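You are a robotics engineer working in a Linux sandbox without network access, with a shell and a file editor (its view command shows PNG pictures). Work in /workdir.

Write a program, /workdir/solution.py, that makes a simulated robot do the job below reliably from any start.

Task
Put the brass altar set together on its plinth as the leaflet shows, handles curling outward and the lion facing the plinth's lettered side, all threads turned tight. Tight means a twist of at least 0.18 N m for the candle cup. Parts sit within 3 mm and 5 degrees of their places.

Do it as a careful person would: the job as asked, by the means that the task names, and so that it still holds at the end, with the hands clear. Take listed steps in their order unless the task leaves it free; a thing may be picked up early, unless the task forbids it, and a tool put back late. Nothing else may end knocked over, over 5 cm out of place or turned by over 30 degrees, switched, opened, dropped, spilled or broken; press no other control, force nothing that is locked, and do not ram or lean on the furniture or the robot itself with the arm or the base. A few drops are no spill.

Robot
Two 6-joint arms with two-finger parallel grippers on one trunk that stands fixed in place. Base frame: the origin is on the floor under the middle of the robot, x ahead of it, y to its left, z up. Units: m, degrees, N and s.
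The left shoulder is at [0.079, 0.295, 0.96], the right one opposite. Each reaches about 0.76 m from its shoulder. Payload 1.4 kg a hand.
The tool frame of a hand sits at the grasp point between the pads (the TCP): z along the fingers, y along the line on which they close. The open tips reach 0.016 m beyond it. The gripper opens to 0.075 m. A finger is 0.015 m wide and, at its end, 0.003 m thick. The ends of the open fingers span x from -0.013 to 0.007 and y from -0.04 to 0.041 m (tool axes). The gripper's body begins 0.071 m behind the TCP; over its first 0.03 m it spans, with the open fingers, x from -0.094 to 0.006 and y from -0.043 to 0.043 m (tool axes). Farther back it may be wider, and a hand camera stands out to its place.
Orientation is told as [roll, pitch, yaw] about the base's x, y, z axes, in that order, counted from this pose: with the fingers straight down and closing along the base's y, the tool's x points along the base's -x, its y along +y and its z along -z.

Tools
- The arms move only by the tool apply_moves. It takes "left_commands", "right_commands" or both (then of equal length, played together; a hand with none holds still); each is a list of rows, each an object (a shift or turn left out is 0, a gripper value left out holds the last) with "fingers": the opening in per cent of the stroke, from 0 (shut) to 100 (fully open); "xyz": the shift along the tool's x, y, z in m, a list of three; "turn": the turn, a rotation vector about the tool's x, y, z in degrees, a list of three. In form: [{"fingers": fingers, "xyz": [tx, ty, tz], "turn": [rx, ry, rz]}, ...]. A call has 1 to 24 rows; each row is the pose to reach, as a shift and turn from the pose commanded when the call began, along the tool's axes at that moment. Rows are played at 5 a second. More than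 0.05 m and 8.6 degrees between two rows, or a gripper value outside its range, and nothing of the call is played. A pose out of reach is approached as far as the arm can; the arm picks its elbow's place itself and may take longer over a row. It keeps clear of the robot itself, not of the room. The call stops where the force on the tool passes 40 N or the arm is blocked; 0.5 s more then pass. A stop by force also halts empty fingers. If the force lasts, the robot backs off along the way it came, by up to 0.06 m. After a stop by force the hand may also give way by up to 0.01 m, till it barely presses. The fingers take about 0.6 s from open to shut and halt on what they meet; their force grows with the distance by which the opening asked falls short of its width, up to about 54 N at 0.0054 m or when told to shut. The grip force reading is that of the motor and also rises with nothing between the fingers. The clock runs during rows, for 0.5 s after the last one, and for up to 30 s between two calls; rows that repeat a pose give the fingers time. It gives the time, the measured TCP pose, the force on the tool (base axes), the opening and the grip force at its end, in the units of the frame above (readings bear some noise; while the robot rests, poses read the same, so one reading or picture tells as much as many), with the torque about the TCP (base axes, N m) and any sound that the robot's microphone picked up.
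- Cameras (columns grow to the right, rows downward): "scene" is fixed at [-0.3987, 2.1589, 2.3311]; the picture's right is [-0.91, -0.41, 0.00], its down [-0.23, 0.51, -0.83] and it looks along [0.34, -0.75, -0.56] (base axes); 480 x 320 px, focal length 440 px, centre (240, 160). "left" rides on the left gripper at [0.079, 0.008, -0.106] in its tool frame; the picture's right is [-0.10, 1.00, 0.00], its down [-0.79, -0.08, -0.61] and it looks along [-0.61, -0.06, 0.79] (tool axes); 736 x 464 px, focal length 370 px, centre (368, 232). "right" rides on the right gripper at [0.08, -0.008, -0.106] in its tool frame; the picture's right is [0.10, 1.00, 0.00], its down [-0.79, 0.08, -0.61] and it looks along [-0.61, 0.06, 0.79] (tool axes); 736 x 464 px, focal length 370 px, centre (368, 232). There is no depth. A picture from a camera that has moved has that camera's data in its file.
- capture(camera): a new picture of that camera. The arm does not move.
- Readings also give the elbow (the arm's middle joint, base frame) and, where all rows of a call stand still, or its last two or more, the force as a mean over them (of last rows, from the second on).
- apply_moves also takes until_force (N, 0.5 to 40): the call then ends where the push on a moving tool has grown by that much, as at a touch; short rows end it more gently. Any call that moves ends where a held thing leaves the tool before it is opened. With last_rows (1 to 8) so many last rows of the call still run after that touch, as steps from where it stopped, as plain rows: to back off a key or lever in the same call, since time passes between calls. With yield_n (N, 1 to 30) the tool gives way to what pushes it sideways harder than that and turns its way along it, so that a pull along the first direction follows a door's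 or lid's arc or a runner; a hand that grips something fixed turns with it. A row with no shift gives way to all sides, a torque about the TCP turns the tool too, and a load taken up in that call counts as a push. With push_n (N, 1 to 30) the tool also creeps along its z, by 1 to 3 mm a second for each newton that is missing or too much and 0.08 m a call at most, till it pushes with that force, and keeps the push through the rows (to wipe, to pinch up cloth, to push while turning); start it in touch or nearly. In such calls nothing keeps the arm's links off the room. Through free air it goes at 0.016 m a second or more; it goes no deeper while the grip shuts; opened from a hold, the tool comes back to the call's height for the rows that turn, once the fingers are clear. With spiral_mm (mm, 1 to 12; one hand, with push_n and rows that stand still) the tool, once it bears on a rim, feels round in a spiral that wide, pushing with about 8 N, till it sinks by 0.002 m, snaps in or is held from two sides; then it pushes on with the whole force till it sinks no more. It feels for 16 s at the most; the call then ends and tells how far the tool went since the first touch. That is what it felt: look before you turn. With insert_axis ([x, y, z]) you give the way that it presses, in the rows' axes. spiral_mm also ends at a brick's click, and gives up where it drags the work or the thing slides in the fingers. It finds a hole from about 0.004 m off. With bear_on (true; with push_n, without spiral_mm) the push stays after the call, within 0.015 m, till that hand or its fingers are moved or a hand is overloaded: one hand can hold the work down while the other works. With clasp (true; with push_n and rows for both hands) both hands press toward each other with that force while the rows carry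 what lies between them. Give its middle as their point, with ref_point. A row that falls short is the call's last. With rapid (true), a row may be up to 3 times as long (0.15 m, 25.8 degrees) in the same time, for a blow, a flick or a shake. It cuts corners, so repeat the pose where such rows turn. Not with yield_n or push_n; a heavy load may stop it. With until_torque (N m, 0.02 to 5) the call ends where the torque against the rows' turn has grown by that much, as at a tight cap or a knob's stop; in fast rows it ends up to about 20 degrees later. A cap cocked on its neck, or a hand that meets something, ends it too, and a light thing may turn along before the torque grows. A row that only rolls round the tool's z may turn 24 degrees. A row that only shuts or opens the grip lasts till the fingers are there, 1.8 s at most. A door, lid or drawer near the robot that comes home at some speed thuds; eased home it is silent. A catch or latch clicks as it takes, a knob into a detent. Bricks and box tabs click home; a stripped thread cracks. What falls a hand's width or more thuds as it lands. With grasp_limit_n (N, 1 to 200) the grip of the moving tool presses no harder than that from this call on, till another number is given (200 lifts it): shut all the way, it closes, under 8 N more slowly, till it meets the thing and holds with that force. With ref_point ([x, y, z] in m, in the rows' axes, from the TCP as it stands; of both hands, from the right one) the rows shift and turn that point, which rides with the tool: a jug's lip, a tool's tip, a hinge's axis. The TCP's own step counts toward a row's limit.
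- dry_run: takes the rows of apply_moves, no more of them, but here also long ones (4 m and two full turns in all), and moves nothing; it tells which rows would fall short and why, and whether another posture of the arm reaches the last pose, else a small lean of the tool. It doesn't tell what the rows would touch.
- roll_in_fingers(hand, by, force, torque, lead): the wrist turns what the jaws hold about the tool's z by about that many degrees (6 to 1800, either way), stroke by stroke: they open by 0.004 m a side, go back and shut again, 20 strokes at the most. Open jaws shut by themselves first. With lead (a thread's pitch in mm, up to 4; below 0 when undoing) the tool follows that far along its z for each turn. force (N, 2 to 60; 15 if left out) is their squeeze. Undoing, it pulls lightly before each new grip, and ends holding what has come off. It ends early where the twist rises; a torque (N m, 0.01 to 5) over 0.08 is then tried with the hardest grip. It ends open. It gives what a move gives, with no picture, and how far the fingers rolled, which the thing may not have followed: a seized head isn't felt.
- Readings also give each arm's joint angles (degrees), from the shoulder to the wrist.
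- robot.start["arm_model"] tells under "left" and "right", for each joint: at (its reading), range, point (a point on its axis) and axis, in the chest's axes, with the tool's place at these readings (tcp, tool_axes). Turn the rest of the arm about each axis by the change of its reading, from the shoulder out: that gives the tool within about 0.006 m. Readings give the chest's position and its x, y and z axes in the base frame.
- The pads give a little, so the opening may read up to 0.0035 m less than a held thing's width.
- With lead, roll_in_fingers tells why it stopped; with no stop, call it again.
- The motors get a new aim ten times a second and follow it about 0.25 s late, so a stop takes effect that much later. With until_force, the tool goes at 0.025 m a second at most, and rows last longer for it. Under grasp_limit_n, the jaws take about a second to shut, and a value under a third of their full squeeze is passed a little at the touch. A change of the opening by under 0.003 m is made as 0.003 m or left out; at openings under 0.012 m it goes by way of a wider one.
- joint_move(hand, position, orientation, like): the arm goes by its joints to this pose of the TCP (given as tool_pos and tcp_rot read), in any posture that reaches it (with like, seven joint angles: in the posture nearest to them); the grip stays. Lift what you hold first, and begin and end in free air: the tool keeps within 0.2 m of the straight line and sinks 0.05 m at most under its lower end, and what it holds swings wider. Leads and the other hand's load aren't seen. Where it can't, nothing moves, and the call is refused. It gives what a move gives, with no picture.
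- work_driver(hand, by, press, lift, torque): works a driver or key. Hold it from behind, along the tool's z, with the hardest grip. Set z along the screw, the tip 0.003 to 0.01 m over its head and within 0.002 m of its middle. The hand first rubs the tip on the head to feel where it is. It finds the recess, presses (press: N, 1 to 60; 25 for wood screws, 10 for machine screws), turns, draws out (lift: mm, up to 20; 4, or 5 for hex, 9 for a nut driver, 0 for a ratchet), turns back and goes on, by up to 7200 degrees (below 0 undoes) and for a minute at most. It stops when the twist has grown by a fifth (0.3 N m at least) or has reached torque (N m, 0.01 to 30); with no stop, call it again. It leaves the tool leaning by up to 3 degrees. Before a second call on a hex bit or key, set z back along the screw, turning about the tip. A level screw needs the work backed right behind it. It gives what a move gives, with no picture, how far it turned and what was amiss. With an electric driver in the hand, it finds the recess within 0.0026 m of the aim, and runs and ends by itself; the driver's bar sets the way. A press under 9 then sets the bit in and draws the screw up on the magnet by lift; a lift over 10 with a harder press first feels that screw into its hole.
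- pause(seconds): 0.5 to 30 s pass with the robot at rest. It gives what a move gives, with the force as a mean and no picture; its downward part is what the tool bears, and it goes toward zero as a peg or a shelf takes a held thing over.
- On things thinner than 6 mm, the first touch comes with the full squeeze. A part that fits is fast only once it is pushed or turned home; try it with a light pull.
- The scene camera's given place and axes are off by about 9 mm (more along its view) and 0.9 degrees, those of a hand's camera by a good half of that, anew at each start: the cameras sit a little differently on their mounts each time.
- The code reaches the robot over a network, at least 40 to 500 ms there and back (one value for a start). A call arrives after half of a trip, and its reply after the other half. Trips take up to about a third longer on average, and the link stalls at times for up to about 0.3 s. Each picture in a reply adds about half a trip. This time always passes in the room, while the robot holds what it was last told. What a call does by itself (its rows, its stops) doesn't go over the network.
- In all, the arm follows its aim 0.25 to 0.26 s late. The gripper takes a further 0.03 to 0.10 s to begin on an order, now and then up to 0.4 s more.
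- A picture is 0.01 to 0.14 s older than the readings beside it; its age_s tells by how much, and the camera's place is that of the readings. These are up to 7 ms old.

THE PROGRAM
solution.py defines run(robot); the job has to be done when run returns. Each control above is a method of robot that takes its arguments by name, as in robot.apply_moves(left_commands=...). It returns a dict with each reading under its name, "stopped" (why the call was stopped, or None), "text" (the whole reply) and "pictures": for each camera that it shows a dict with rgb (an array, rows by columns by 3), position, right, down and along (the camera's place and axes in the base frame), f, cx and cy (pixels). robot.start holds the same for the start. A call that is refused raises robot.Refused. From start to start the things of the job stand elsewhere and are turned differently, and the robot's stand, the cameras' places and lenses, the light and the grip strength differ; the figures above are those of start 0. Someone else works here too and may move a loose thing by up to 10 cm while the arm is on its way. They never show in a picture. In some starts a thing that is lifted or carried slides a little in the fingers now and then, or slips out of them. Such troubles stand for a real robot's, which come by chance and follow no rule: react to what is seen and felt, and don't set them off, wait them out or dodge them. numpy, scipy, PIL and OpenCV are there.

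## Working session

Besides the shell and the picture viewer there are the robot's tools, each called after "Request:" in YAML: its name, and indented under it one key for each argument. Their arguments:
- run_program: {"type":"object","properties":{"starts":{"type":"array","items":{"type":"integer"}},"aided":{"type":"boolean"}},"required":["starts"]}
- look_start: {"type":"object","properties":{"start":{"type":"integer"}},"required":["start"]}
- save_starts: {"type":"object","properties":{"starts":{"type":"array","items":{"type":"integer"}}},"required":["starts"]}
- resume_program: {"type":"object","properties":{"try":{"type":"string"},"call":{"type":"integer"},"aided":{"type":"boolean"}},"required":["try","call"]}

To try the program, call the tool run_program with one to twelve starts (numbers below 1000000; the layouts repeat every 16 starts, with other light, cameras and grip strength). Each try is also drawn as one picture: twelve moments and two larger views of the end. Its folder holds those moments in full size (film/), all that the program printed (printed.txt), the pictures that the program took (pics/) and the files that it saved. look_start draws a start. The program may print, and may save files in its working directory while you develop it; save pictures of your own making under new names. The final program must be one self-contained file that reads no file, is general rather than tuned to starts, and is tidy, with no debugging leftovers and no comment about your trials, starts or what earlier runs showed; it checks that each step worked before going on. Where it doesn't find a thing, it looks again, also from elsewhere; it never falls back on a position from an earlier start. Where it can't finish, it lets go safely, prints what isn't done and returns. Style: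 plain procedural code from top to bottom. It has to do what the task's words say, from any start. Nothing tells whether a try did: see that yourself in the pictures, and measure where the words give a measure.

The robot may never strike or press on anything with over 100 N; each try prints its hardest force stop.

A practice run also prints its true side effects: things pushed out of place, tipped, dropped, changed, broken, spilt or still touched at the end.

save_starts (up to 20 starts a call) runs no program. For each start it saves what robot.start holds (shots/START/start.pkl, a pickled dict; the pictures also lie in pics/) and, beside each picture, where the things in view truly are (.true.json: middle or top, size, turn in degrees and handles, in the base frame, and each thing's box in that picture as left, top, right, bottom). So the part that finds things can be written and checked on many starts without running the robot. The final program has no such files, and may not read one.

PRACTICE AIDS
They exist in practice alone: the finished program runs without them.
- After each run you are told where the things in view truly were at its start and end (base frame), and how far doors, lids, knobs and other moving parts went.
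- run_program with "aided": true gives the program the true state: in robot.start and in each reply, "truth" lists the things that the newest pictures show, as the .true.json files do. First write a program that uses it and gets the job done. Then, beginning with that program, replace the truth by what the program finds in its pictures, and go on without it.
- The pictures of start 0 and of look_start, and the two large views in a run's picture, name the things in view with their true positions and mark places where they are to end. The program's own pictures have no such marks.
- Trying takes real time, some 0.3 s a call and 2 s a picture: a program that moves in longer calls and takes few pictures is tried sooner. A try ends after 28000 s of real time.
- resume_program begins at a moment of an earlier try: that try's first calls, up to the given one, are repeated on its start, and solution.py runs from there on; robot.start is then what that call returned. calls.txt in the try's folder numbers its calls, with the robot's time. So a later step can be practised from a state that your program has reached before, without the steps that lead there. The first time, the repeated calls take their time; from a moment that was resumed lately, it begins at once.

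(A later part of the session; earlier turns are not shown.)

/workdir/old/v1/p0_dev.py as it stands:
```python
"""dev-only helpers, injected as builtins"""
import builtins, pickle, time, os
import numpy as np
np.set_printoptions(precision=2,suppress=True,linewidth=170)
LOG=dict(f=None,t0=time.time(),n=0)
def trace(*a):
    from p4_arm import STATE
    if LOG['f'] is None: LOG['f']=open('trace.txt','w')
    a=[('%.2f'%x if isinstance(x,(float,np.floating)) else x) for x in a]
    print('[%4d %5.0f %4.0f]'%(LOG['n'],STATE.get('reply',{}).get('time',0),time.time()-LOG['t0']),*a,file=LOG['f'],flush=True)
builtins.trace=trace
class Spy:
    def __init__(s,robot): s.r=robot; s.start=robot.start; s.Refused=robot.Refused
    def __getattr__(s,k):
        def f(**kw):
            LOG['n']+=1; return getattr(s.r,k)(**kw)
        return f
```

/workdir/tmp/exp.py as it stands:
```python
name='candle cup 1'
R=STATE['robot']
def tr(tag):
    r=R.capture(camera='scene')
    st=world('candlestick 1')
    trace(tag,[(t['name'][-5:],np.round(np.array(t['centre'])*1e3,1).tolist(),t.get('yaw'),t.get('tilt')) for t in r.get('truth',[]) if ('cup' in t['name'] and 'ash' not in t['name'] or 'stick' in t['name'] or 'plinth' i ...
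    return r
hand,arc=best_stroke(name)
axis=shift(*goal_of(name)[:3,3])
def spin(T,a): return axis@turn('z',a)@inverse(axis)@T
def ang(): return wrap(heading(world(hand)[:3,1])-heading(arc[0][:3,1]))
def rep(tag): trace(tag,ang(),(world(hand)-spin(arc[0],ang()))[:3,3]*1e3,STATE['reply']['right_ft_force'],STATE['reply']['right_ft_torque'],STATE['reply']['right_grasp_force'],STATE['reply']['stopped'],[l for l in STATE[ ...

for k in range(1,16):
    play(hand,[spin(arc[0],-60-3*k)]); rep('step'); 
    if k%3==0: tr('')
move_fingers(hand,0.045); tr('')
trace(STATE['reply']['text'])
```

```bash
cd /workdir; cat dev/p5_motion.py dev/devtools.py dev/build.py dev/p0_dev.py
```

```text
# ---------------------------------------------------------------- clearance


def hand_spheres(opening):
    """Centres, radii and wanted extra room of spheres that fill a hand, in its tool frame."""
    levels, spheres = np.array(FINGER), []
    for z in (14.7, 10, 4, -3, -12, -23, -36, -50):
        back, front, inner, outer = (np.interp(z, levels[:, 0], levels[:, k]) for k in range(1, 5))
        r = (outer - inner) / 2
        for x in np.linspace(back + r - 1, front - r + 1, min(6, int((front - back) / max(4, 2.2 * r)) + 1)):
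            spheres += [(x, k * (opening / MM / 2 + inner + r), z, r, (14.7 - z) / 20) for k in (-1, 1)]
    wide = max(30, opening / MM / 2 + 12)
    spheres += [(x, y, -76, 19, 5) for x in np.linspace(-78, -8, 4) for y in np.linspace(-wide, wide, 5)]
    spheres += [(-44, 0, z, 32, 6) for z in (-105, -135, -166)] + [(x, 0, -125, 9, 5) for x in (0, 16, 32, 48, 64)]
    spheres += [(85, 0, -118, 24, 4)]
    spheres = np.array(spheres) * MM
    return spheres[:, :3], spheres[:, 3], spheres[:, 4]


def coarse_skin(kind, spacing=0.009):
    skin = MODELS[kind]["skin"]
    return skin[np.unique(np.floor(skin / spacing), axis=0, return_index=True)[1]]


def arm_spheres(hand, q, opening, load=None):
    """World centres (poses x spheres x 3) and padded radii for an arm, its hand and points that it carries."""
    frames = joint_frames(hand, q)
    centres, radii, extra = hand_spheres(opening)
    links = [apply(frames[1], [(0, 0, z) for z in (0.12, 0.19, 0.264)]),
             apply(frames[2], [(x, 0, 0.06) for x in np.linspace(0.03, 0.245, 6)]),
             apply(frames[3], [(0.04, 0, 0.03), (0.074, 0, 0.045)]), apply(frames[4], [(0, 0, 0)])]
    load = np.zeros((0, 3)) if load is None else load
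    points = np.concatenate(links + [apply(frames[-1], np.vstack([centres, load]))], 1)
    return points, np.r_[np.full(12, 0.048), radii + extra, np.full(len(load), 1.5 * MM)]


def carried(hand):
    name = held(hand)
    return name and apply(FRAMES[name]["rel"], coarse_skin(FRAMES[name]["kind"]))


def room_from_things(points, radii, names, furniture=True):
    """How far each sphere is from the table, the robot's trunk and the named things, up to a few centimetres."""
    room = np.maximum(points[..., 0] - 0.15, points[..., 2] - STATE["chest"][2, 3] + 0.05) - radii
    room = np.minimum(room, np.hypot(points[..., 0], points[..., 1]) - 0.1 - radii)
    room = np.minimum(room, points[..., 2] - table_height() - radii) if furniture else np.ones(room.shape)
    radii = np.broadcast_to(radii, room.shape)
    for name in names:
        model, W = FRAMES[name]["model"], world(name)
        middle, size = apply(W, (model["low"] + model["high"]) / 2), np.linalg.norm(model["high"] - model["low"]) / 2
        near = np.sum((points - middle) ** 2, -1) < (size + radii + 0.03) ** 2
        if near.any():
            room[near] = np.minimum(room[near], model_distance(model, apply(inverse(W), points[near])) - radii[near])
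    return room


def room_between(points, radii, other_points, other_radii):
    room = np.full(points.shape[:-1], 1.0)
    near = ((points > other_points.min(0) - 0.12) & (points < other_points.max(0) + 0.12)).all(-1)
    if near.any():
        d, k = cKDTree(other_points).query(points[near], 6)
        room[near] = (d - other_radii[k]).min(1) - np.broadcast_to(radii, room.shape)[near]
    return room


def clearance(hand, q, opening, load=None, skip=(), mind_other=True):
    """The least room round an arm for each row of joint angles."""
    points, radii = arm_spheres(hand, q, opening, load)
    room = room_from_things(points, radii, [name for name in obstacles() if name not in skip]).min(1)
    lens = apply(joint_frames(hand, q)[-1], [(0.085, 0, -0.118), (0, 0, 0)])
    room = np.minimum(room, np.linalg.norm(lens[:, :, None] - points[:, None, :9], axis=3).min((1, 2)) - 0.075)
    if load is not None:
        room = np.minimum(room, inside_table(points[:, -len(load):].mean(1)))
    if mind_other:
        there, sizes = arm_spheres(other(hand), joints(other(hand))[None], ARMS[other(hand)]["opening"],
                                   carried(other(hand)))
        room = np.minimum(room, room_between(points, radii, there[0], sizes).min(1) - 0.004)
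    return room


# ---------------------------------------------------------------- moves


def play(hand, poses, **options):
    """Lead the tool through the poses; returns why it was stopped, or None.

    Rows count from the last command, which the soft joints miss; each call makes up a share of that miss."""
    aims = list(joint_frames(hand, solve_joints(hand, np.array(poses))[0] - joint_errors(hand))[-1])
    while aims:
        now = read_pose(STATE["reply"], hand)
        now = now @ from_twist(0.35 * to_twist(inverse(now) @ ARMS[hand].pop("aimed", now)))
        aims = [T for A, B in zip([now] + aims, aims) for T in between(A, B, 0.048, 8.4)]
        count = len(aims) % 24 or 24
        twists = [to_twist(inverse(now) @ T) for T in aims[:count]]
        rows = [dict(xyz=x[:3].tolist(), turn=np.degrees(x[3:]).tolist()) for x in twists]
        take_readings(STATE["robot"].apply_moves(**{hand + "_commands": rows}, **options))
        if STATE["reply"]["stopped"]:
            trace("stopped", STATE["reply"]["stopped"][:70])  # DEV
            return STATE["reply"]["stopped"]
        ARMS[hand]["aimed"], aims = aims[count - 1], aims[count:]
    return None


def between(A, B, step=0.02, angle=6.0):
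    """Poses along the straight way from A to B."""
    distance, degrees = gap(A, B)
    x, count = to_twist(inverse(A) @ B), int(max(distance / step, degrees / angle)) + 1
    return [A @ from_twist(x * (k + 1) / count) for k in range(count)]


def glide(hand, goal, step=0.02, **options):
    """A straight move that has to get through."""
    stopped = play(hand, between(joint_frames(hand, joints(hand))[-1], goal, step), **options)
    if stopped:
        raise Setback("the %s arm was stopped: %s" % (hand, stopped))


def settle(hand, goal, tolerance, tries=5, **options):
    """Repeat small moves until the joints' friction has let the tool come close to the goal."""
    for _ in range(tries):
        distance, degrees = gap(world(hand), goal)
        if distance < tolerance and degrees < 1.0:
            return
        glide(hand, goal, 0.01, **options)


def joint_path(hand, corners, step):
    """Joint angles along straight lines in joint space, a row's length apart."""
    path = []
    for a, b in zip(corners, corners[1:]):
        q = a + np.linspace(0, 1, 81)[:, None] * (b - a)
        T = joint_frames(hand, q)[-1]
        cosine = (np.sum(T[1:, :3, :3] * T[:-1, :3, :3], (1, 2)) - 1) / 2
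        rows = np.r_[0, np.cumsum(np.maximum(np.linalg.norm(np.diff(T[:, :3, 3], axis=0), axis=1) / step,
                                             np.degrees(np.arccos(np.clip(cosine, -1, 1))) / 7.5))]
        share = np.interp(np.linspace(0, rows[-1], int(rows[-1]) + 2)[1:], rows, np.linspace(0, 1, 81))
        path += list(a + share[:, None] * (b - a))


def find_path(hand, goal, step):
    """Corners of a free way to the goal's joint angles: direct, or over higher and nearer postures."""
    start, random, load, opening = joints(hand), np.random.default_rng(0), carried(hand), ARMS[hand]["opening"]
    ends = joint_frames(hand, np.array([start, goal]))[-1]
    ends_room = clearance(hand, np.array([start, goal]), opening, load)
    ways = [[start, goal]]
    for k in range(260):
        size = 0.25 + k / 130
        lifts = [np.minimum(random.uniform(0, 0.11) * size, 0.25) * UP
                 - random.uniform(0, 0.06) * size * unit((T - shoulder(hand))[:3, 3] * [1, 1, 0]) for T in ends]
        vias = [solve_joints(hand, shift(*lift) @ T)[0] for lift, T in zip(lifts, ends)]
        if k % 3 == 2:
            vias.insert(1, np.mean(vias, 0) + size * random.normal([0, -12, 5, 0, 0, 0], [8, 8, 10, 12, 10, 15]))
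        ways.append([start] + [np.clip(q, LIMITS[:, 0] + 4, LIMITS[:, 1] - 4) for q in vias] + [goal])
    best = (-1.0, None)
    for corners in ways:
        path = joint_path(hand, corners, step / 2)
        away = np.linalg.norm(joint_frames(hand, path)[-1][:, None, :3, 3] - ends[:, :3, 3], axis=2)
        spare = (clearance(hand, path, opening, load) - np.minimum((ends_room + 0.3 * away).min(1), 0.025)).min()
        if spare > -0.002:
            return corners
        best = max(best, (spare, corners), key=lambda way: way[0])
    if best[0] < -0.012:
        raise Setback("no free way for the %s arm" % hand)
    return best[1]


def travel(hand, goal):
    """Go to a tool pose through free air."""
    step = 0.025 if held(hand) else 0.04
    path = joint_path(hand, find_path(hand, solve_joints(hand, goal)[0], step), step)
    stopped = play(hand, joint_frames(hand, path)[-1])
    if stopped:
        raise Setback("the %s arm was stopped on its way: %s" % (hand, stopped))


def park(hand):
    """Draw an arm back beside the trunk."""
    rest = shoulder(hand) @ shift(0.13, 0.2 * SIDES[hand], 0.06) @ leaning(30 * SIDES[hand], 0)
    if gap(world(hand), rest)[0] > 0.02:
        travel(hand, rest)


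def move_fingers(hand, opening, **options):
    rows = [dict(fingers=float(np.clip(100 * opening / STROKE, 0, 100)))]
    take_readings(STATE["robot"].apply_moves(**{hand + "_commands": rows}, **options))

"""dev-only helpers"""
import pickle, time, os, sys
import numpy as np, cv2
cv2.setNumThreads(1)
np.set_printoptions(precision=2,suppress=True,linewidth=200)
LOG=dict(f=None,t0=time.time(),n=0,t=0,echo=False)
def trace(*a):
    a=[('%.2f'%x if isinstance(x,(float,np.floating)) else x) for x in a]
    if LOG['echo']: return print('[%.1f]'%(time.time()-LOG['t0']),*a)
    if LOG['f'] is None: LOG['f']=open('trace.txt','w')
    print('[%d %.0f %.0f]'%(LOG['n'],LOG['t'],time.time()-LOG['t0']),*a,file=LOG['f'],flush=True)
class Spy:
    def __init__(s,robot): s.r=robot; s.start=robot.start; s.Refused=robot.Refused
    def __getattr__(s,k):
        def f(**kw):
            LOG['n']+=1; r=getattr(s.r,k)(**kw); LOG['t']=r.get('time',LOG['t']); LOG['last']=r
            if k!='capture' and 'left_ft_force' in r:
                if 'c' not in LOG: LOG['c']=open('calls.log','w')
                h='right' if 'right_commands' in kw or kw.get('hand')=='right' else 'left'
                print(LOG['n'],h,len(kw.get(h+'_commands',[])),*[r[h+x] for x in('_ft_force','_ft_torque','_joint angles','_opening')],(r['stopped'] or '')[:60],file=LOG['c'],flush=True)
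            return r
        return f
def snap(views,focus,G):
    """overlay pictures, upright"""
    if LOG['echo']: return
    os.makedirs('snaps',exist_ok=True); c0=time.process_time()
    for k,v in enumerate(G['each'](views)):
        im=v['rgb'][:,:,::-1].copy()
        for n in G['known']()+G['PLINTH']:
            l=G['outline'](v,n,4)
            if l:
                for u,o in zip(l['u'],l['outer']): cv2.circle(im,tuple(np.int32(u*16)),12,(255,255,0) if o else (255,0,255),-1,cv2.LINE_AA,4)
        im=im[::-1,::-1].copy(); cv2.putText(im,'%d %s'%(LOG['n'],focus),(5,455),0,0.7,(0,0,255),2)
        cv2.imwrite('snaps/%04d%s.jpg'%(LOG['n'],'abcdefghijklmnop'[k]),im)
def checkpoint(tag,G):
    if LOG['echo']: return
    os.makedirs('ck',exist_ok=True)
    F={n:{k:x for k,x in f.items() if k!='model'} for n,f in G['FRAMES'].items()}
    S={k:x for k,x in G['STATE'].items() if k not in('robot','reply')}
    pickle.dump((F,G['ARMS'],S,LOG['n']),open('ck/%04d.pkl'%LOG['n'],'wb')); trace('CK',tag)
def load_ck(path,G):
    F,A,S,n,*rest=pickle.load(open(path,'rb')); G['FRAMES'].clear()
    for k,f in F.items(): G['FRAMES'][k]=dict(f,model=G['MODELS'].get(f['kind']))
    G['ARMS'].update(A); G['STATE'].update(S); LOG['n']=n; return rest
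def resumed(robot,G):
    if not robot.start['time']>0.5: return False
    load_ck(open('/workdir/tmp/resume.txt').read().strip(),G); G['STATE']['robot']=robot; G['take_readings'](robot.start); [a.pop('aimed',None) for a in G['ARMS'].values()]; return True
def dump(views,focus,wide,G):
    if LOG['echo']: return
    os.makedirs('obs',exist_ok=True)
    F={n:{k:x for k,x in f.items() if k!='model'} for n,f in G['FRAMES'].items()}
    S={k:x for k,x in G['STATE'].items() if k not in('robot','reply')}
    pickle.dump((F,G['ARMS'],S,LOG['n'],[(cv2.imencode('.png',v['rgb'])[1],v['hand'],v['readings']) for v in views],focus,wide),open('obs/%04d.pkl'%LOG['n'],'wb'))
def experiment(G):
    if not os.path.exists('/workdir/tmp/exp_on'): return False
    exec(open('/workdir/tmp/exp.py').read(),G); return True
import glob,sys,re
final='final' in sys.argv
s='\n'.join(open(f).read().strip('\n')+'\n\n' for f in sorted(glob.glob('/workdir/dev/p[0-9]_*.py')))
if final: s=''.join(l for l in s.splitlines(True) if '# DEV' not in l)
s=re.sub(r'\n{4,}','\n\n\n',s).strip('\n')+'\n'
open('/workdir/solution.py' if final or 'go' in sys.argv else '/workdir/tmp/sol.py','w').write(s)
if 'go' in sys.argv: open('/workdir/tmp/sol.py','w').write(s)
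import os; os.environ['OPENBLAS_NUM_THREADS']='1'  # DEV
import sys; sys.path.insert(0,'/workdir/dev')  # DEV
from devtools import trace, Spy, snap, checkpoint, resumed, dump, experiment  # DEV
```

```bash
cd /workdir; cat dev/p6_scene.py
```

```text
# ---------------------------------------------------------------- finding the furniture

CELL = 0.004
CELLS = np.stack(np.meshgrid(np.arange(0.16, 0.96, CELL), np.arange(-0.8, 0.8, CELL), indexing="ij"), -1)
JOINT_SPREAD = np.eye(6) * np.radians(1.3) ** 2
MOUNT_SPREAD = spread(6, 4, 6, 0.5, 0.5, 0.5)
ON_TABLE = spread(15, 15, 0.02, 0.02, 0.02, 5)
PLINTH = ["plinth", "rings"]


def table_map(views, paint, height, bias=0.0):
    """How much each cell of a level plane over the table looks like a material, over all views that show it."""
    points, total, count = np.dstack([CELLS, np.full(CELLS.shape[:2], table_height() + height)]), 0.0, 0.3
    for view in each(views):
        u = pixels(view, points)
        seen = in_picture(u) * (1.0 - sample(cover(view, own_parts(view["hand"]), 4), u))
        total, count = total + seen * (sample(view["paints"][paint], u) / 255 - bias), count + seen
    return np.float32(total / count)


def match_boxes(chart, boxes, yaws, allowed=True):
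    """The pose on the table where boxes (x0, x1, y0, y1, weight) gather the highest weighted mean from a map."""
    span = np.arange(-0.24, 0.241, CELL)
    best = (-np.inf, None)
    for yaw in yaws:
        x, y, _ = apply(turn("z", -yaw), np.stack(np.meshgrid(span, span, [0], indexing="ij"), -1)[:, :, 0]).T / MM
        masks = [((x > x0) & (x < x1) & (y > y0) & (y < y1), weight) for x0, x1, y0, y1, weight in boxes]
        score = cv2.filter2D(chart, -1, sum(weight * mask.T / mask.sum() for mask, weight in masks),
                             borderType=cv2.BORDER_CONSTANT) - 1 + allowed
        at = CELLS.reshape(-1, 2)[score.argmax()]
        best = max(best, (score.max(), shift(*at) @ turn("z", yaw)), key=lambda match: match[0])
    return best


def sight_plinth(views):
    """Pairs of a view and the plinth's pose in it, without trusting the views to agree.

    The rings tell the lettered side from the back."""
    boxes = [(-175, 175, -55, 55, 1.3), (-195, 195, -75, 75, -0.6)]
    rough, sightings = match_boxes(table_map(views, "wood", PLINTH_TOP * MM), boxes, range(-180, 0, 4))[1], ([], [])
    priors, near = {"plinth": spread(8, 8, 14, 2, 2, 2)}, np.linalg.norm(CELLS - rough[:2, 3], axis=2) < 0.07
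    for view in views:
        chart = table_map([view], "wood", PLINTH_TOP * MM, 0.35)
        T = match_boxes(chart, boxes[:1], heading(rough[:, 0]) + np.arange(-10, 11, 2), near)[1]
        for k in (0, 1):
            put("plinth", world("table") @ T @ turn("z", 180 * k), "table")
            for scale in (1, 0.3):
                seek([view], PLINTH, priors, scale)
            found = fit([view], PLINTH, priors)
            trace("  sight", view["hand"], k, np.array(list(found.values())).ravel())  # DEV
            if found["plinth"][0] > 0.75 and found["rings"][0] > 0.45 and min(f[1] for f in found.values()) > 28:
                sightings[k].append((view, world("plinth")))
    return max(sightings, key=len)


def find_plinth(views, priors):
    """Find the plinth; the frames in priors are corrected along. Returns the views that show it well."""
    sightings = [pair for hand in SIDES for pair in sight_plinth([view for view in views if view["hand"] == hand])]
    good, priors = [view for view, _ in sightings], {**priors, "plinth": ON_TABLE * 4}
    if len({view["hand"] for view in good}) < 2:
        raise Setback("the plinth is not seen by both hands")
    seen = np.mean([T for _, T in sightings], 0)
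    put("plinth", shift(*seen[:2, 3], table_height()) @ turn("z", heading(seen[:, 0])), "table")
    for view, (_, seen) in zip(each(good), sightings):
        hand = view["hand"]
        view["slack"] = np.radians(solve_joints(hand, world("plinth") @ inverse(seen) @ world(hand))[0] - joints(hand))
    stage(STATE["readings"])
    for slack in (2.0, 1.0, 0.5, 0.3):
        found = fit(good, PLINTH, priors, (2.5, 1.6), slack)
    trace("plinth", len(good), np.array(list(found.values())).ravel())  # DEV
    if agreement(found) < 0.5:
        raise Setback("the views of the plinth do not agree")
    return good


def find_furniture(views):
    """The table's top, the leaflet and the block that is screwed to the table."""
    green = cv2.morphologyEx(np.uint8(table_map(views, "green", 0) > 0.6), cv2.MORPH_OPEN, np.ones((7, 7), np.uint8))
    patches = cv2.findContours(green, cv2.RETR_EXTERNAL, cv2.CHAIN_APPROX_SIMPLE)[0]
    rim = np.vstack([patch for patch in patches if cv2.contourArea(patch) * CELL ** 2 > 0.02])
    STATE["top"] = CELLS[tuple(cv2.convexHull(rim)[:, 0, ::-1].T)]
    card = [(-97, -60, -210, 210, 1.5), (-130, -101, -210, 210, -1), (-97, -70, -250, 250, -0.5)]
    bar = [(-45, 45, -15, 15, 1.6), (-55, 55, -32, 32, -1.4)]
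    free = (np.abs((CELLS - world("plinth")[:2, 3]) @ world("plinth")[:2, :2]) > [0.19, 0.075]).any(-1)
    for kind, height, boxes in (("leaflet", 0, card), ("block", 0.018, bar)):
        chart = table_map(views, MODELS[kind]["paint"], height) * free
        score, T = match_boxes(chart, boxes, range(-176, 181, 4))
        trace(kind, score, T[:2, 3], heading(T[:, 0]))  # DEV
        if score > 0.25:
            add_frame(kind, "table", T, kind)


def inside_table(points):
    """How far points lie within the table's edge."""
    return -polygon_distance(STATE["top"], points[..., 0], points[..., 1])


# ---------------------------------------------------------------- finding the parts


def missing():
    return [name for name in PARTS if name not in FRAMES]


def support_along(origin, ray, height):
    """Where a ray comes to a height over what lies under it: the plinth or the table."""
    for level in (PLINTH_TOP * MM, 0):
        point = origin + ray * (table_height() + level + height - origin[2]) / min(ray[2], -0.05)
        if level == 0 or (np.abs(apply(inverse(world("plinth")), point)[:2]) < [0.175, 0.055]).all():
            return point - height * UP


def hidden_in(view):
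    return cover(view, [name for name in bodies() if name not in ("plinth", "leaflet")], 2)


def blobs(view, paint, hidden):
    """The pixels of each patch of a material that no known thing accounts for."""
    mask = cv2.morphologyEx(np.uint8(view["paints"][paint] > 128), cv2.MORPH_CLOSE, np.ones((3, 3), np.uint8))
    mask = cv2.morphologyEx(mask & (1 - hidden), cv2.MORPH_OPEN, np.ones((3, 3), np.uint8))
    count, labels, stats, _ = cv2.connectedComponentsWithStats(mask)
    return [np.argwhere(labels == k)[:, ::-1] for k in range(1, count) if stats[k, 4] > 150]


def likenesses(view, blob, hidden, kind):
    """For each way that a kind of part can lie: how well its silhouette can match a blob, and its pose then."""
    model, C, middle, found = MODELS[kind], eye(view), blob.mean(0), []
    ray = C[:3, :3] @ pixel_ray(view["lens"], middle)
    for rest in model["rests"]:
        height = apply(rest, model["centre"])[2]
        foot = support_along(C[:3, 3], ray, height)
        cell = 0.004 * view["lens"][0] / apply(inverse(C), foot + height * UP)[2]
        if cell < 1.5 or inside_table(foot[None])[0] < -0.015:
            continue
        outline_area = cv2.contourArea(cv2.convexHull(np.float32(pixels(view, apply(shift(*foot) @ rest, model["hull"])))))
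        if not 0.45 < cv2.contourArea(cv2.convexHull(np.float32(blob))) / outline_area < 1.7:
            continue
        size, grid = 48, middle + cell * (np.stack(np.mgrid[:48, :48], -1) - 23.5)
        shown = (sample(hidden, grid) == 0) & in_picture(grid)
        poses = shift(*foot) @ headings(kind, rest)
        u = project(view["lens"], apply(inverse(C) @ poses, model["skin"][::1 + len(model["skin"]) // 1500]))

        def raster(points):
            k = np.clip((points - middle) / cell + size / 2, 0, size - 1).astype(int)
            filled = np.zeros((len(points), size, size), bool)
            filled[np.arange(len(points))[:, None], k[..., 0], k[..., 1]] = True
            return filled & shown
        wanted = raster(blob[None])
        filled = raster(u).reshape(len(u), -1)
        offset = middle - filled @ grid.reshape(-1, 2) / (filled.sum(1)[:, None] + 1e-6)
        filled = raster(u + offset[:, None])
        overlap = (filled & wanted).sum((1, 2)) / ((filled | wanted).sum((1, 2)) + 10)
        k = overlap.argmax()
        ray_to_centre = C[:3, :3] @ pixel_ray(view["lens"], middle + offset[k])
        unusual = lean(rest) > 1 and height > min(apply(R, model["centre"])[2] for R in model["rests"]) + 0.5 * MM
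        T = shift(*support_along(C[:3, 3], ray_to_centre, height) - foot) @ poses[k]
        found.append((overlap[k] - 0.08 * unusual, kind, T))
    return found


def overlap_depth(kind, T, names):
    """How deep a part at a pose would stick in the named things."""
    return -room_from_things(apply(T, MODELS[kind]["skin"][::3]), 0.0, names, furniture=False).min()


def best_fit(views, name, poses, cov, slack=0.3):
    """Fit a part from each of several poses and leave it at the best. Returns what fit does for it."""
    results, parent = [], FRAMES[name]["parent"]
    for T in poses:
        put(name, T, parent)
        seek(views, [name], {name: cov}, tries=300, rounds=5)
        found = fit([dict(view) for view in views], [name], {name: cov}, slack=slack)[name]
        results.append((found[0] + found[2], found, world(name)))
    _, found, T = max(results, key=lambda result: result[0])
    put(name, T, parent)
    return found


def settle_heading(views, name):
    """Tell the front of the lid and of the censer from their other sides."""
    turns = {"lid": np.arange(0, 360, 30), "censer": np.array([0, 180])}.get(name)
    if turns is not None:
        best_fit(views, name, world(name) @ turn("z", turns), spread(1.5, 1.5, 1.5, 0.5, 0.5, 8))


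def guesses_from(views):
    """Kinds and poses of missing parts that would account for patches in the views, the likeliest first."""
    guesses, wanted = [], {PARTS[name] for name in missing()}
    for view in each(views):
        hidden = hidden_in(view)
        for paint in ("brass", "copper"):
            kinds = [kind for kind in FOLDS if MODELS[kind]["paint"] == paint and kind in wanted]
            for blob in blobs(view, paint, hidden) if kinds else []:
                found = [like for kind in kinds for like in likenesses(view, blob, hidden, kind)]
                guesses += [like for like in found if like[0] > max(0.45, max(like[0] for like in found) - 0.12)]
    return sorted(guesses, key=lambda guess: -guess[0])


def alike(kind, A, B):
    centre = MODELS[kind]["centre"]
    turns = np.sum((A @ symmetries(kind))[:, :3, :3] * B[:3, :3], (1, 2))
    return np.linalg.norm(apply(A, centre) - apply(B, centre)) < 0.025 and turns.max() > 1 + 2 * np.cos(np.radians(25))


def vacant(kind, T):
    """Whether a part could lie there, for all that is known."""
    centre = apply(T, MODELS[kind]["centre"])
    others = [apply(world(name), FRAMES[name]["model"]["centre"]) for name in PARTS if name in FRAMES]
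    return overlap_depth(kind, T, obstacles()) < 0.005 and all(np.linalg.norm(c - centre) > 0.02 for c in others)


def identify(views):
    """Look in the views for the parts whose place is not known, and add those that are found."""
    before = None
    while missing() and missing() != before:
        before, tried, results = missing(), [], []
        for overlap, kind, T in guesses_from(views):
            rivals = [score for score, _, P in results if np.linalg.norm((P - T)[:3, 3]) < 0.03]
            if any(k == kind and alike(kind, T, P) for k, P in tried) or not vacant(kind, T) \
                    or max(rivals, default=0) > overlap + 1.75:
                continue
            tried.append((kind, T))
            add_frame("guess", "table", np.eye(4), kind)
            share, count, inner = best_fit(views, "guess", [T], spread(6, 6, 2, 2, 2, 8))
            trace("  try", kind, overlap, lean(T), T[:2, 3], share, count, inner)  # DEV
            if share > 0.5 and count > 25:
                results.append((share + inner + overlap, kind, world("guess")))
            del FRAMES["guess"]
        for score, kind, T in sorted(results, key=lambda result: -result[0]):
            name = next((name for name in missing() if PARTS[name] == kind), None)
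            if name and vacant(kind, T) and score > max(result[0] for result in results) - 0.6:
                add_frame(name, "table", inverse(world("table")) @ T, kind)
                settle_heading(views, name)


def lay_down(name):
    """Take a part to lie exactly in its nearest rest pose on the table, if it is close to that."""
    T, model = world(name), FRAMES[name]["model"]
    rest = max(model["rests"], key=lambda rest: (symmetries(PARTS[name])[:, :3, :3] @ rest[2, :3] @ T[2, :3]).max())
    down = max(symmetries(PARTS[name])[:, :3, :3] @ rest[2, :3], key=lambda down: down @ T[2, :3])
    centre, height = apply(T, model["centre"]), table_height() + apply(rest, model["centre"])[2]
    if down @ T[2, :3] > np.cos(np.radians(12)) and abs(centre[2] - height) < 0.008:
        R = Rotation.align_vectors([UP], [T[:3, :3] @ down])[0].as_matrix() @ T[:3, :3]
        put(name, pose(R, np.r_[centre[:2], height] - R @ model["centre"]), "table")


def known():
    return [name for name in PARTS if name in FRAMES]


def agreement(found):
    """The share of all outer edge points that a fit found."""
    return sum(share * count for share, count, _ in found.values()) / (sum(f[1] for f in found.values()) + 20)


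def lock_on(view, names):
    """Correct one view's joint angles until the named things lie where it shows them; tells whether they do."""
    hand, results = view["hand"], []
    errors = FRAMES[hand]["drift"]
    for scale in (0.05, 0.5, 1.0):
        trial = dict(view, slack=view["slack"] * (scale < 0.1))
        seek([trial], names, {hand: JOINT_SPREAD}, scale)
        trial["slack"], FRAMES[hand]["drift"] = trial["slack"] + FRAMES[hand]["drift"] - errors, errors
        results.append((agreement(fit([trial], names, {}, slack=1.0)), trial["slack"]))
        if results[-1][0] > 0.75:
            break
    share, view["slack"] = max(results, key=lambda result: result[0])
    trace("  lock", hand, share, np.degrees(view["slack"]))  # DEV
    view["slack"] = view["slack"] * (share > 0.5)
    return share > 0.5


def calibrate(views):
    """Find the cameras' mounts, the joints' errors, the furniture and the parts from a round of views."""
    for hand in SIDES:
        own, mount = [view for view in views if view["hand"] == hand], {hand + " camera": MOUNT_SPREAD}
        seek(own[:3], own_parts(hand)[:2], mount)
        fit(own, own_parts(hand)[:2], mount)
    add_frame("plinth", "table", np.eye(4), "plinth")
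    add_frame("rings", "plinth", np.eye(4), "rings")
    priors = {"left": JOINT_SPREAD, "right": JOINT_SPREAD, "table": spread(0.01, 0.01, 15, 0.01, 0.01, 0.01)}
    good = find_plinth(views, priors)
    find_furniture(views)
    for last in (False, False, True):
        identify(views if last else good)
        for name in known():
            lay_down(name)
        free = {**priors, "plinth": ON_TABLE, **{name: spread(15, 15, 0.4, 0.7, 0.7, 5) for name in known()}}
        fit(good, known() + PLINTH, free, (4.0, 2.5, 1.6), 0.3)
        good = good if last else [view for view in views if lock_on(view, known() + PLINTH)]
        found = fit(good, known() + PLINTH, free, (1.6, 0.9), 0.3)
        trace("calibrated", len(good), joint_errors("left"), joint_errors("right"), np.array([f[0] for f in found.values()]))  # DEV
        for name in known():
            if not last and (found[name][0] < 0.85 or found[name][1] < 60):
                del FRAMES[name]
    find_furniture(views)
    for name in obstacles():
        put(name, world(name), FRAMES[name]["parent"])
    for hand in SIDES:
        ARMS[hand]["errors"], FRAMES[hand]["drift"] = joint_errors(hand), np.zeros(6)


# ---------------------------------------------------------------- looking round

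# Where a hand looks from: ahead of and outward from its shoulder, and the azimuth and tilt of its fingers.
LOOKOUTS = [(0.17, 0.17, 10, 0), (0.33, 0.17, 10, 22), (0.34, -0.05, 0, 22),
            (0.18, -0.05, 0, 0), (0.18, -0.24, -10, 2), (0.33, -0.25, -10, 22)]


def look_round(hand, attempt=0):
    """Views of the table from one hand; each attempt takes them from somewhat different places."""
    side, random, views = SIDES[hand], np.random.default_rng(attempt), []
    park(other(hand))
    for x, y, azimuth, tilt in LOOKOUTS + min(attempt, 2) * random.uniform(-1, 1, (6, 4)) * [0.025, 0.05, 12, 5]:
        goal = shoulder(hand) @ shift(x, side * y, 0.04) @ leaning(side * azimuth, tilt)
        q, margin = solve_joints(hand, goal)
        if margin > 0 and clearance(hand, q[None], ARMS[hand]["opening"], carried(hand))[0] > 0.015:
            travel(hand, goal)
            views.append(look(hand))
    return views
```

```bash
cd /workdir; cat dev/p7_plan.py
```

```text
# ---------------------------------------------------------------- grasps and plans

BACK_OFF = 0.055
REGRASP_COST, HANDOVER_COST = 1.0, 1.6
CUP_WIDTH = 0.0295


def about_axis(step=15, span=360):
    return turn("z", np.arange(0, span, step))


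# For each kind of part, in mm: the point between the pads, frames whose y the fingers may close along, the width
# there, the places (x, z) on the pads that may take it, and a cost for grips that hold less well.
SIDEWAYS = turn("z", np.array([90, 270]))
GRIPS = {
    "censer": [((0, 0, 88), about_axis(), 57, [(0, 7)], 0)],
    "ash cup": [((0, 0, 40), np.eye(4), 58, [(0, 12), (3.5, 14)], 0), ((0, 0, 18), np.eye(4), 45, [(0, 7)], 0.1)],
    "handle": [((-6.3, 0, 52), SIDEWAYS, 6.3, [(0, 7), (0, 12), (4, 14)], 0.05),
               ((-3.2, 0, 39), turn("y", -20.5) @ SIDEWAYS, 6.1, [(0, 7), (0, 12), (4, 14)], 0.1),
               ((0.1, 0, 23), SIDEWAYS, 7.2, [(0, 7), (0, 12), (4, 14)], 0.1),
               ((-6, 0, 56), about_axis(180), 14, [(0, 8)], 0), ((-1, 0, 32), about_axis(180), 14, [(0, 8)], 0.05),
               ((8, 0, 78), about_axis(180), 15, [(0, 9)], 0.2),
               ((15.6, 0, 77.2), turn("x", 90) @ about_axis(30), 11.2, [(0, 12), (4, 14)], 0.6)],
    "lid": [((0, -2, 53), SIDEWAYS, 20, [(0, 5)], 0), ((0, 0, 9.5), about_axis(), 58, [(2.5, 11.5)], 0.1)],
    "candlestick": [((0, 0, 83), about_axis(span=90), 15.6, [(0, 7)], 0), ((0, 0, 102), about_axis(span=90), 24, [(0, 7)], 0.45),
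                    ((0, 0, 57), about_axis(span=90), 25, [(0, 7)], 0.25)],
    "drip pan": [((0, 0, 10), np.eye(4), 23.8, [(0, 11), (3, 13)], 0), ((0, 0, 6.5), np.eye(4), 72, [(0, 9)], 1.0)],
    "candle cup": [((0, 0, 25), np.eye(4), 29.5, [(0, 7), (2, 11)], 0), ((0, 0, 18.5), turn("x", 90), 37, [(0, 8)], 0.6)],
}


def opening_for(width):
    return min(STROKE, width + (0.016 if width > 0.01 else 0.009))


def grasps_of(kind):
    """Tool poses in a part's frame at which the hand clears it, with their widths and costs."""
    model, grasps = MODELS[kind], []
    if "grasps" in model:
        return model["grasps"]
    for centre, frames, width, spots, cost in GRIPS[kind]:
        for x, z in spots:
            T = combine(shift(*np.array(centre) * MM), frames, turn("y", np.arange(0, 181, 10)), about_axis(180),
                        shift(-x * MM, 0, -z * MM))
            clear = np.ones(len(T), bool)
            for opening, back, least in ((width * MM, 0, -1.6), *((opening_for(width * MM), b, 0.8) for b in (0, 0.012, 0.03))):
                points, radii, extra = hand_spheres(opening)
                room = model_distance(model, apply(T @ shift(z=-back), points).reshape(-1, 3)).reshape(len(T), -1) - radii
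                clear &= (room - 0.5 * extra * (least > 0)).min(1) > least * MM
            grasps += [(grasp, width * MM, cost + 0.04 * max(0, z - 10)) for grasp in T[clear]]
    model["grasps"] = [np.array(column) for column in zip(*grasps)]
    return model["grasps"]


def stance_costs(hand, tools, widths, name, lift):
    """What it costs a hand to come to each of the tool poses from behind, and to leave it upward."""
    costs = np.full(len(tools), np.inf)
    index = np.nonzero(solve_joints(hand, tools)[1] > 3)[0]
    T = tools[index]
    q, margin = solve_joints(hand, np.stack([T, T @ shift(z=-0.02), T @ shift(z=-BACK_OFF), shift(z=lift) @ T], 1))
    for width in np.unique(widths[index]):
        chosen = np.nonzero((widths[index] == width) & (margin.min(1) > 3))[0]
        for k in np.array_split(chosen, len(chosen) // 300 + 1) if len(chosen) else []:
            room = clearance(hand, q[k].reshape(-1, 6), opening_for(width), None, [name], False).reshape(-1, 4).min(1)
            cost = 1.5 * np.exp((3 - margin[k].min(1)) / 5) + 1.5 * np.exp(-np.maximum(room, -0.002) / 0.0015)
            costs[index[k]] = np.where(room > -0.0005, cost, np.inf)
    return costs


def station_costs(name, poses, grasps, lift, top=None):
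    """The cost of holding a part at each pose, for each of its like turns, each hand and each grasp."""
    tools, widths, costs = grasps
    like = symmetries(PARTS[name])
    result = np.full((len(poses), len(like), 2, len(tools)), np.inf)
    T = like[:, None] @ tools
    usable = np.nonzero(apply(poses[0] @ T, [(0.085, 0, -0.118), (-0.044, 0, -0.15)])[..., 2].min(-1) > table_height() + 0.025)
    T = (poses[:, None] @ T[usable]).reshape(-1, 4, 4)
    for side, hand in enumerate(SIDES):
        cost = stance_costs(hand, T, np.tile(widths[usable[1]], len(poses)), name, lift)
        result[:, usable[0], side, usable[1]] = cost.reshape(len(poses), -1) + costs[usable[1]]
    return result.reshape(len(poses), len(like), -1)


def free_spots(name, count=9):
    """Roomy places on the table, within easy reach, to put a part down on."""
    model = MODELS[PARTS[name]]
    radius = np.linalg.norm((model["hull"] - model["centre"])[:, :None if lean(world(name)) > 30 else 2], axis=1).max()
    spots = np.c_[CELLS[::4, ::4].reshape(-1, 2), np.full(CELLS[::4, ::4, 0].size, table_height())]
    spots = spots[(inside_table(spots) > radius + 0.025) & (np.abs(spots[:, 1]) < 0.52)]
    skins = np.vstack([apply(world(body), FRAMES[body]["model"]["skin"][::2]) for body in obstacles() if body != name])
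    room = cKDTree(skins[:, :2]).query(spots[:, :2])[0] - radius
    reach = np.array([np.linalg.norm(spots[:, :2] - shoulder(hand)[:2, 3], axis=1) for hand in SIDES])
    worth = np.minimum(room, 0.05) - 0.35 * np.abs(reach.min(0) - 0.4) - 0.08 * reach.max(0)
    chosen = []
    for k in np.argsort(-worth):
        if len(chosen) < count and room[k] > 0.012 and all(np.linalg.norm(spots[k] - spot) > 0.08 for spot in chosen):
            chosen.append(spots[k])
    return chosen


def nearest_rest(name):
    like, up = symmetries(PARTS[name])[:, :3, :3], world(name)[2, :3]
    return max(MODELS[PARTS[name]]["rests"], key=lambda rest: (like @ rest[2, :3] @ up).max())


def with_regrasps(ends, table):
    """Least costs between each grip and the ends by way of putting the part down and taking it anew, and where."""
    costs = ends
    for _ in range(3):
        through = table + REGRASP_COST + (table + costs).min(1, keepdims=True)
        costs = np.minimum(ends, through.min(0))
    return through.min(0), through.argmin(0)


def meeting(name, grips):
    """A pose in the air at which the left and the right hand can both hold a part by these (grasp, width)."""
    a, b = grips[0][0][:3, 2], grips[1][0][:3, 2]
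    y = unit(b - a)
    x = unit(np.cross(y, grips[0][0][:3, :2] @ [1, 0.37]))
    middle = pose(np.array([x, y, np.cross(x, y)]).T, (grips[0][0] + grips[1][0])[:3, 3] / 2)
    places = shift(*np.meshgrid([0.36, 0.43, 0.5], [-0.15, 0, 0.12], table_height() + np.array([0.13, 0.19, 0.25])))
    places = places.reshape(-1, 4, 4)
    poses = combine(places[inside_table(places[:, :3, 3]) > 0.05], turn("y", np.arange(0, 360, 20)), inverse(middle))
    costs = 2 * (apply(poses, middle[None, :3, 3])[:, 0, 2] - table_height())
    for hand, (grasp, width) in zip(SIDES, grips):
        k = np.isfinite(costs)
        costs[k] += stance_costs(hand, poses[k] @ grasp, np.full(k.sum(), width), name, 0.01)
    for k in np.argsort(costs)[:6]:
        arms = [arm_spheres(hand, solve_joints(hand, poses[k] @ grasp)[0][None], opening_for(width))
                for hand, (grasp, width) in zip(SIDES, grips)]
        room = room_from_things(apply(poses[k], coarse_skin(PARTS[name])), 0.0, [b for b in obstacles() if b != name]).min()
        if costs[k] < 1.5 and room > 0.025 and room_between(*arms[0], arms[1][0][0], arms[1][1]).min() > 0:
            return poses[k]
    return None


def best_handover(name, grasps, before, after, bound):
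    """The cheapest way to pass a part between the hands: giver's grip, taker's grip and grasp, and the part's pose."""
    tools, widths, _ = grasps
    count, like = len(tools), symmetries(PARTS[name])[::1 + FOLDS[PARTS[name]] // 12]
    total = before[:, None] + after + HANDOVER_COST
    total[:count, :count] = total[count:, count:] = np.inf
    givers, takers = np.nonzero(total < bound)
    tried = 0
    for k in np.argsort(total[givers, takers])[:6000]:
        giver, taker = givers[k] % count, takers[k] % count
        turned = like @ tools[taker]
        turned = turned[turned[:, :3, 2] @ tools[giver][:3, 2] < 0.3]
        if not len(turned):
            continue
        (mine, r, e), (theirs, s, f) = (hand_spheres(opening_for(widths[n])) for n in (giver, taker))
        apart = np.linalg.norm(apply(turned, theirs)[:, :, None] - apply(tools[giver], mine), axis=3)
        room = (apart - (r + e) - (s + f)[:, None]).min((1, 2))
        if room.max() > 0.004:
            grips = [(tools[giver], widths[giver]), (turned[room.argmax()], widths[taker])]
            T, tried = meeting(name, grips if givers[k] < count else grips[::-1]), tried + 1
            if T is not None:
                return givers[k], takers[k], grips[1][0], T
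            if tried > 60:
                break
    return None


def goal_of(name):
    return world(PLACES[name][0]) @ PLACES[name][1]


def taking_costs(name):
    """The cost of each grip on a part as it lies; grips that have failed cost more."""
    costs = station_costs(name, world(name)[None], grasps_of(PARTS[name]), 0.025)[0]
    tools = grasps_of(PARTS[name])[0]
    for failed, hand, grasp in STATE["failures"]:
        near = (np.abs(tools - grasp)[:, :3, 3].max(1) < 0.012) & (np.abs(tools - grasp)[:, :3, :3].max((1, 2)) < 0.4)
        costs = costs + 0.4 * (failed == name) * np.concatenate([near & (side == hand) for side in SIDES])
    return costs


def plan(name, start=None):
    """The first move of the cheapest way to bring a part to its place: who takes it how, and where to.

    With start, the costs of taking it, the first move only sets it down at a better spot."""
    kind, holder, like, aside = PARTS[name], FRAMES[name]["parent"], symmetries(PARTS[name]), start is not None
    grasps = grasps_of(kind)
    if holder in SIDES:
        extra = (inverse(FRAMES[name]["rel"]), ARMS[holder]["width"], 0.0)
        grasps = [np.concatenate([column, [value]]) for column, value in zip(grasps, extra)]
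        start = np.full((1, 2 * len(grasps[0])), np.inf)
        start[0, len(grasps[0]) * (1 + (holder == "right")) - 1] = 0
    elif not aside:
        start = taking_costs(name)
    count = len(grasps[0])
    goal = station_costs(name, goal_of(name)[None], grasps, PLACES[name][2] + 0.02)[0]
    goal = goal + np.tile(0.3 * np.abs(lean(grasps[0]) - 145) / 45, 2)
    ends, handover, through = goal.min(0), None, np.full(2 * count, np.inf)
    if aside or (start.min(0) + ends).min() > REGRASP_COST + 0.4:
        rests = [rest for rest in MODELS[kind]["rests"] if lean(rest) < 1 and kind != "handle" or rest is nearest_rest(name)]
        poses = [combine(shift(*np.transpose(free_spots(name))), headings(kind, rest, 20)) for rest in rests]
        stations = np.concatenate([station_costs(name, some, grasps, 0.025) for some in poses])
        poses, table = np.concatenate(poses), stations.min(1)
        through, spot = with_regrasps(ends, table)
        before, after = np.minimum(start.min(0), with_regrasps(start.min(0), table)[0]), np.minimum(ends, through)
        handover = best_handover(name, grasps, before, after, (start.min(0) + (through if aside else after)).min())
        if handover:
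            ends = np.where(np.arange(2 * count) == handover[0], HANDOVER_COST + after[handover[1]], np.inf)
            through, spot = with_regrasps(ends, table)
    ends = ends + (np.inf if aside else 0)
    total = start.min(0) + np.minimum(ends, through)
    n = total.argmin()
    turned = like[start[:, n].argmin()]
    move = dict(cost=total[n], grip=grip_of(grasps, n, turned))
    if through[n] < ends[n]:
        return dict(move, to="table", pose=poses[spot[n]] @ like[stations[spot[n], :, n].argmin()] @ inverse(turned))
    if handover:
        taker = dict(grip_of(grasps, handover[1], turned), grasp=turned @ handover[2])
        return dict(move, to="other hand", pose=handover[3] @ inverse(turned), taker=taker)
    return dict(move, to="place", pose=goal_of(name) @ like[goal[:, n].argmin()] @ inverse(turned))


def grip_of(grasps, n, turned):
    side, k = divmod(n, len(grasps[0]))
    return dict(hand=list(SIDES)[side], grasp=turned @ grasps[0][k], width=grasps[1][k], listed=grasps[0][k])


def plan_ahead(name, earlier):
    """A move that fetches a part which the earlier parts, once in place, would put out of reach; or None."""
    if apply(inverse(world("plinth")), world(name)[:3, 3])[1] < -0.06:
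        return None
    now, poses = taking_costs(name), {}
    for part in PLACES:
        parent, rel, _ = PLACES[part]
        poses[part] = world(part) if seated(part) else poses.get(parent, world("plinth")) @ rel
    for part in earlier:
        add_frame("planned " + part, None, poses[part], PARTS[part])
    move = plan(name, now) if taking_costs(name).min() > now.min() + 0.7 else None
    for part in earlier:
        del FRAMES["planned " + part]
    return move if move and np.isfinite(move["cost"]) else None


def seated(name):
    return name in FRAMES and FRAMES[name]["parent"] == PLACES[name][0]


def pair_off():
    """Of two like loose parts, the one farther along the plinth's x goes to the place on that side."""
    for first in [name for name in PARTS if name.endswith("1")]:
        second = first[:-1] + "2"
        if all(name in FRAMES and FRAMES[name]["parent"] == "table" for name in (first, second)):
            if (inverse(world("plinth")) @ (world(first) - world(second)))[0, 3] < 0:
                FRAMES[first], FRAMES[second] = FRAMES[second], FRAMES[first]


def best_stroke(name):
    """A hand and its poses, from a cup's foot, along the longest clockwise stroke that it can make on that cup."""
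    best, foot = (-np.inf, None, None), shift(*goal_of(name)[:3, 3])
    for hand in SIDES:
        azimuths = heading((foot - shoulder(hand))[:3, 3]) + np.arange(128, -129, -4)
        for tilt in range(0, 81, 10):
            tools = shift(z=0.0275) @ leaning(azimuths, tilt) @ shift(z=-0.007)
            q, margin = solve_joints(hand, foot @ tools)
            free = (margin > 7) & (clearance(hand, q, opening_for(CUP_WIDTH), None, [name], False) > 0.002)
            for first, last in np.nonzero(np.diff(np.r_[0, free, 0]))[0].reshape(-1, 2):
                worth = min(4 * (last - first), 190) - 0.5 * tilt
                best = max(best, (worth, hand, tools[first:last]), key=lambda stroke: stroke[0])
    return best[1:]


def watching_pose(hand, target, tools):
    """Where a hand's camera sees a target point well, across the other hand's view and clear of its tool poses."""
    worker, lens = other(hand), FRAMES[hand + " camera"]["rel"][:3, 3]
    there, sizes = arm_spheres(worker, solve_joints(worker, tools)[0], STROKE, carried(worker))
    there, sizes = there.reshape(-1, 3), np.tile(sizes, len(tools))
    turns = leaning(*np.meshgrid(np.arange(0, 360, 15), np.arange(0, 91, 15), np.arange(-90, 91, 30)))
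    poses = combine(shift(*target), turns, pose(p=-lens - np.outer([0.21, 0.25, 0.3, 0.36], [-0.36, 0, 0.93])))
    q, margin = solve_joints(hand, poses)
    poses, q = poses[margin > 10], q[margin > 10]
    rays = apply(poses, lens[None])[:, 0] - target
    costs = 1.2 * (unit(rays) @ unit(apply(tools[0], FRAMES[worker + " camera"]["rel"][:3, 3]) - target)) ** 2
    costs += 4 * np.linalg.norm(rays, axis=1) + 1.5 * np.maximum(0.45 - unit(rays)[:, 2], 0)
    sight = target + unit(rays)[:, None] * np.arange(0.04, 0.2, 0.01)[:, None]
    room = np.minimum(room_from_things(sight, 0.0, [name for name in obstacles() if name not in PLINTH], False),
                      room_between(sight, 0.0, there[:len(there) // len(tools)], sizes))
    costs += 1.2 * ramp(room.min(1), 0.02, -0.005)
    for k in np.argsort(costs)[:400]:
        points, radii = arm_spheres(hand, q[k][None], ARMS[hand]["opening"])
        if room_between(points, radii, there, sizes).min() > 0.02 \
                and clearance(hand, q[k][None], ARMS[hand]["opening"], mind_other=False)[0] > 0.02:
            trace("  watch", costs[k], np.linalg.norm(rays[k]), unit(rays[k]), room[k].min())  # DEV
            return poses[k]
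    return None
```

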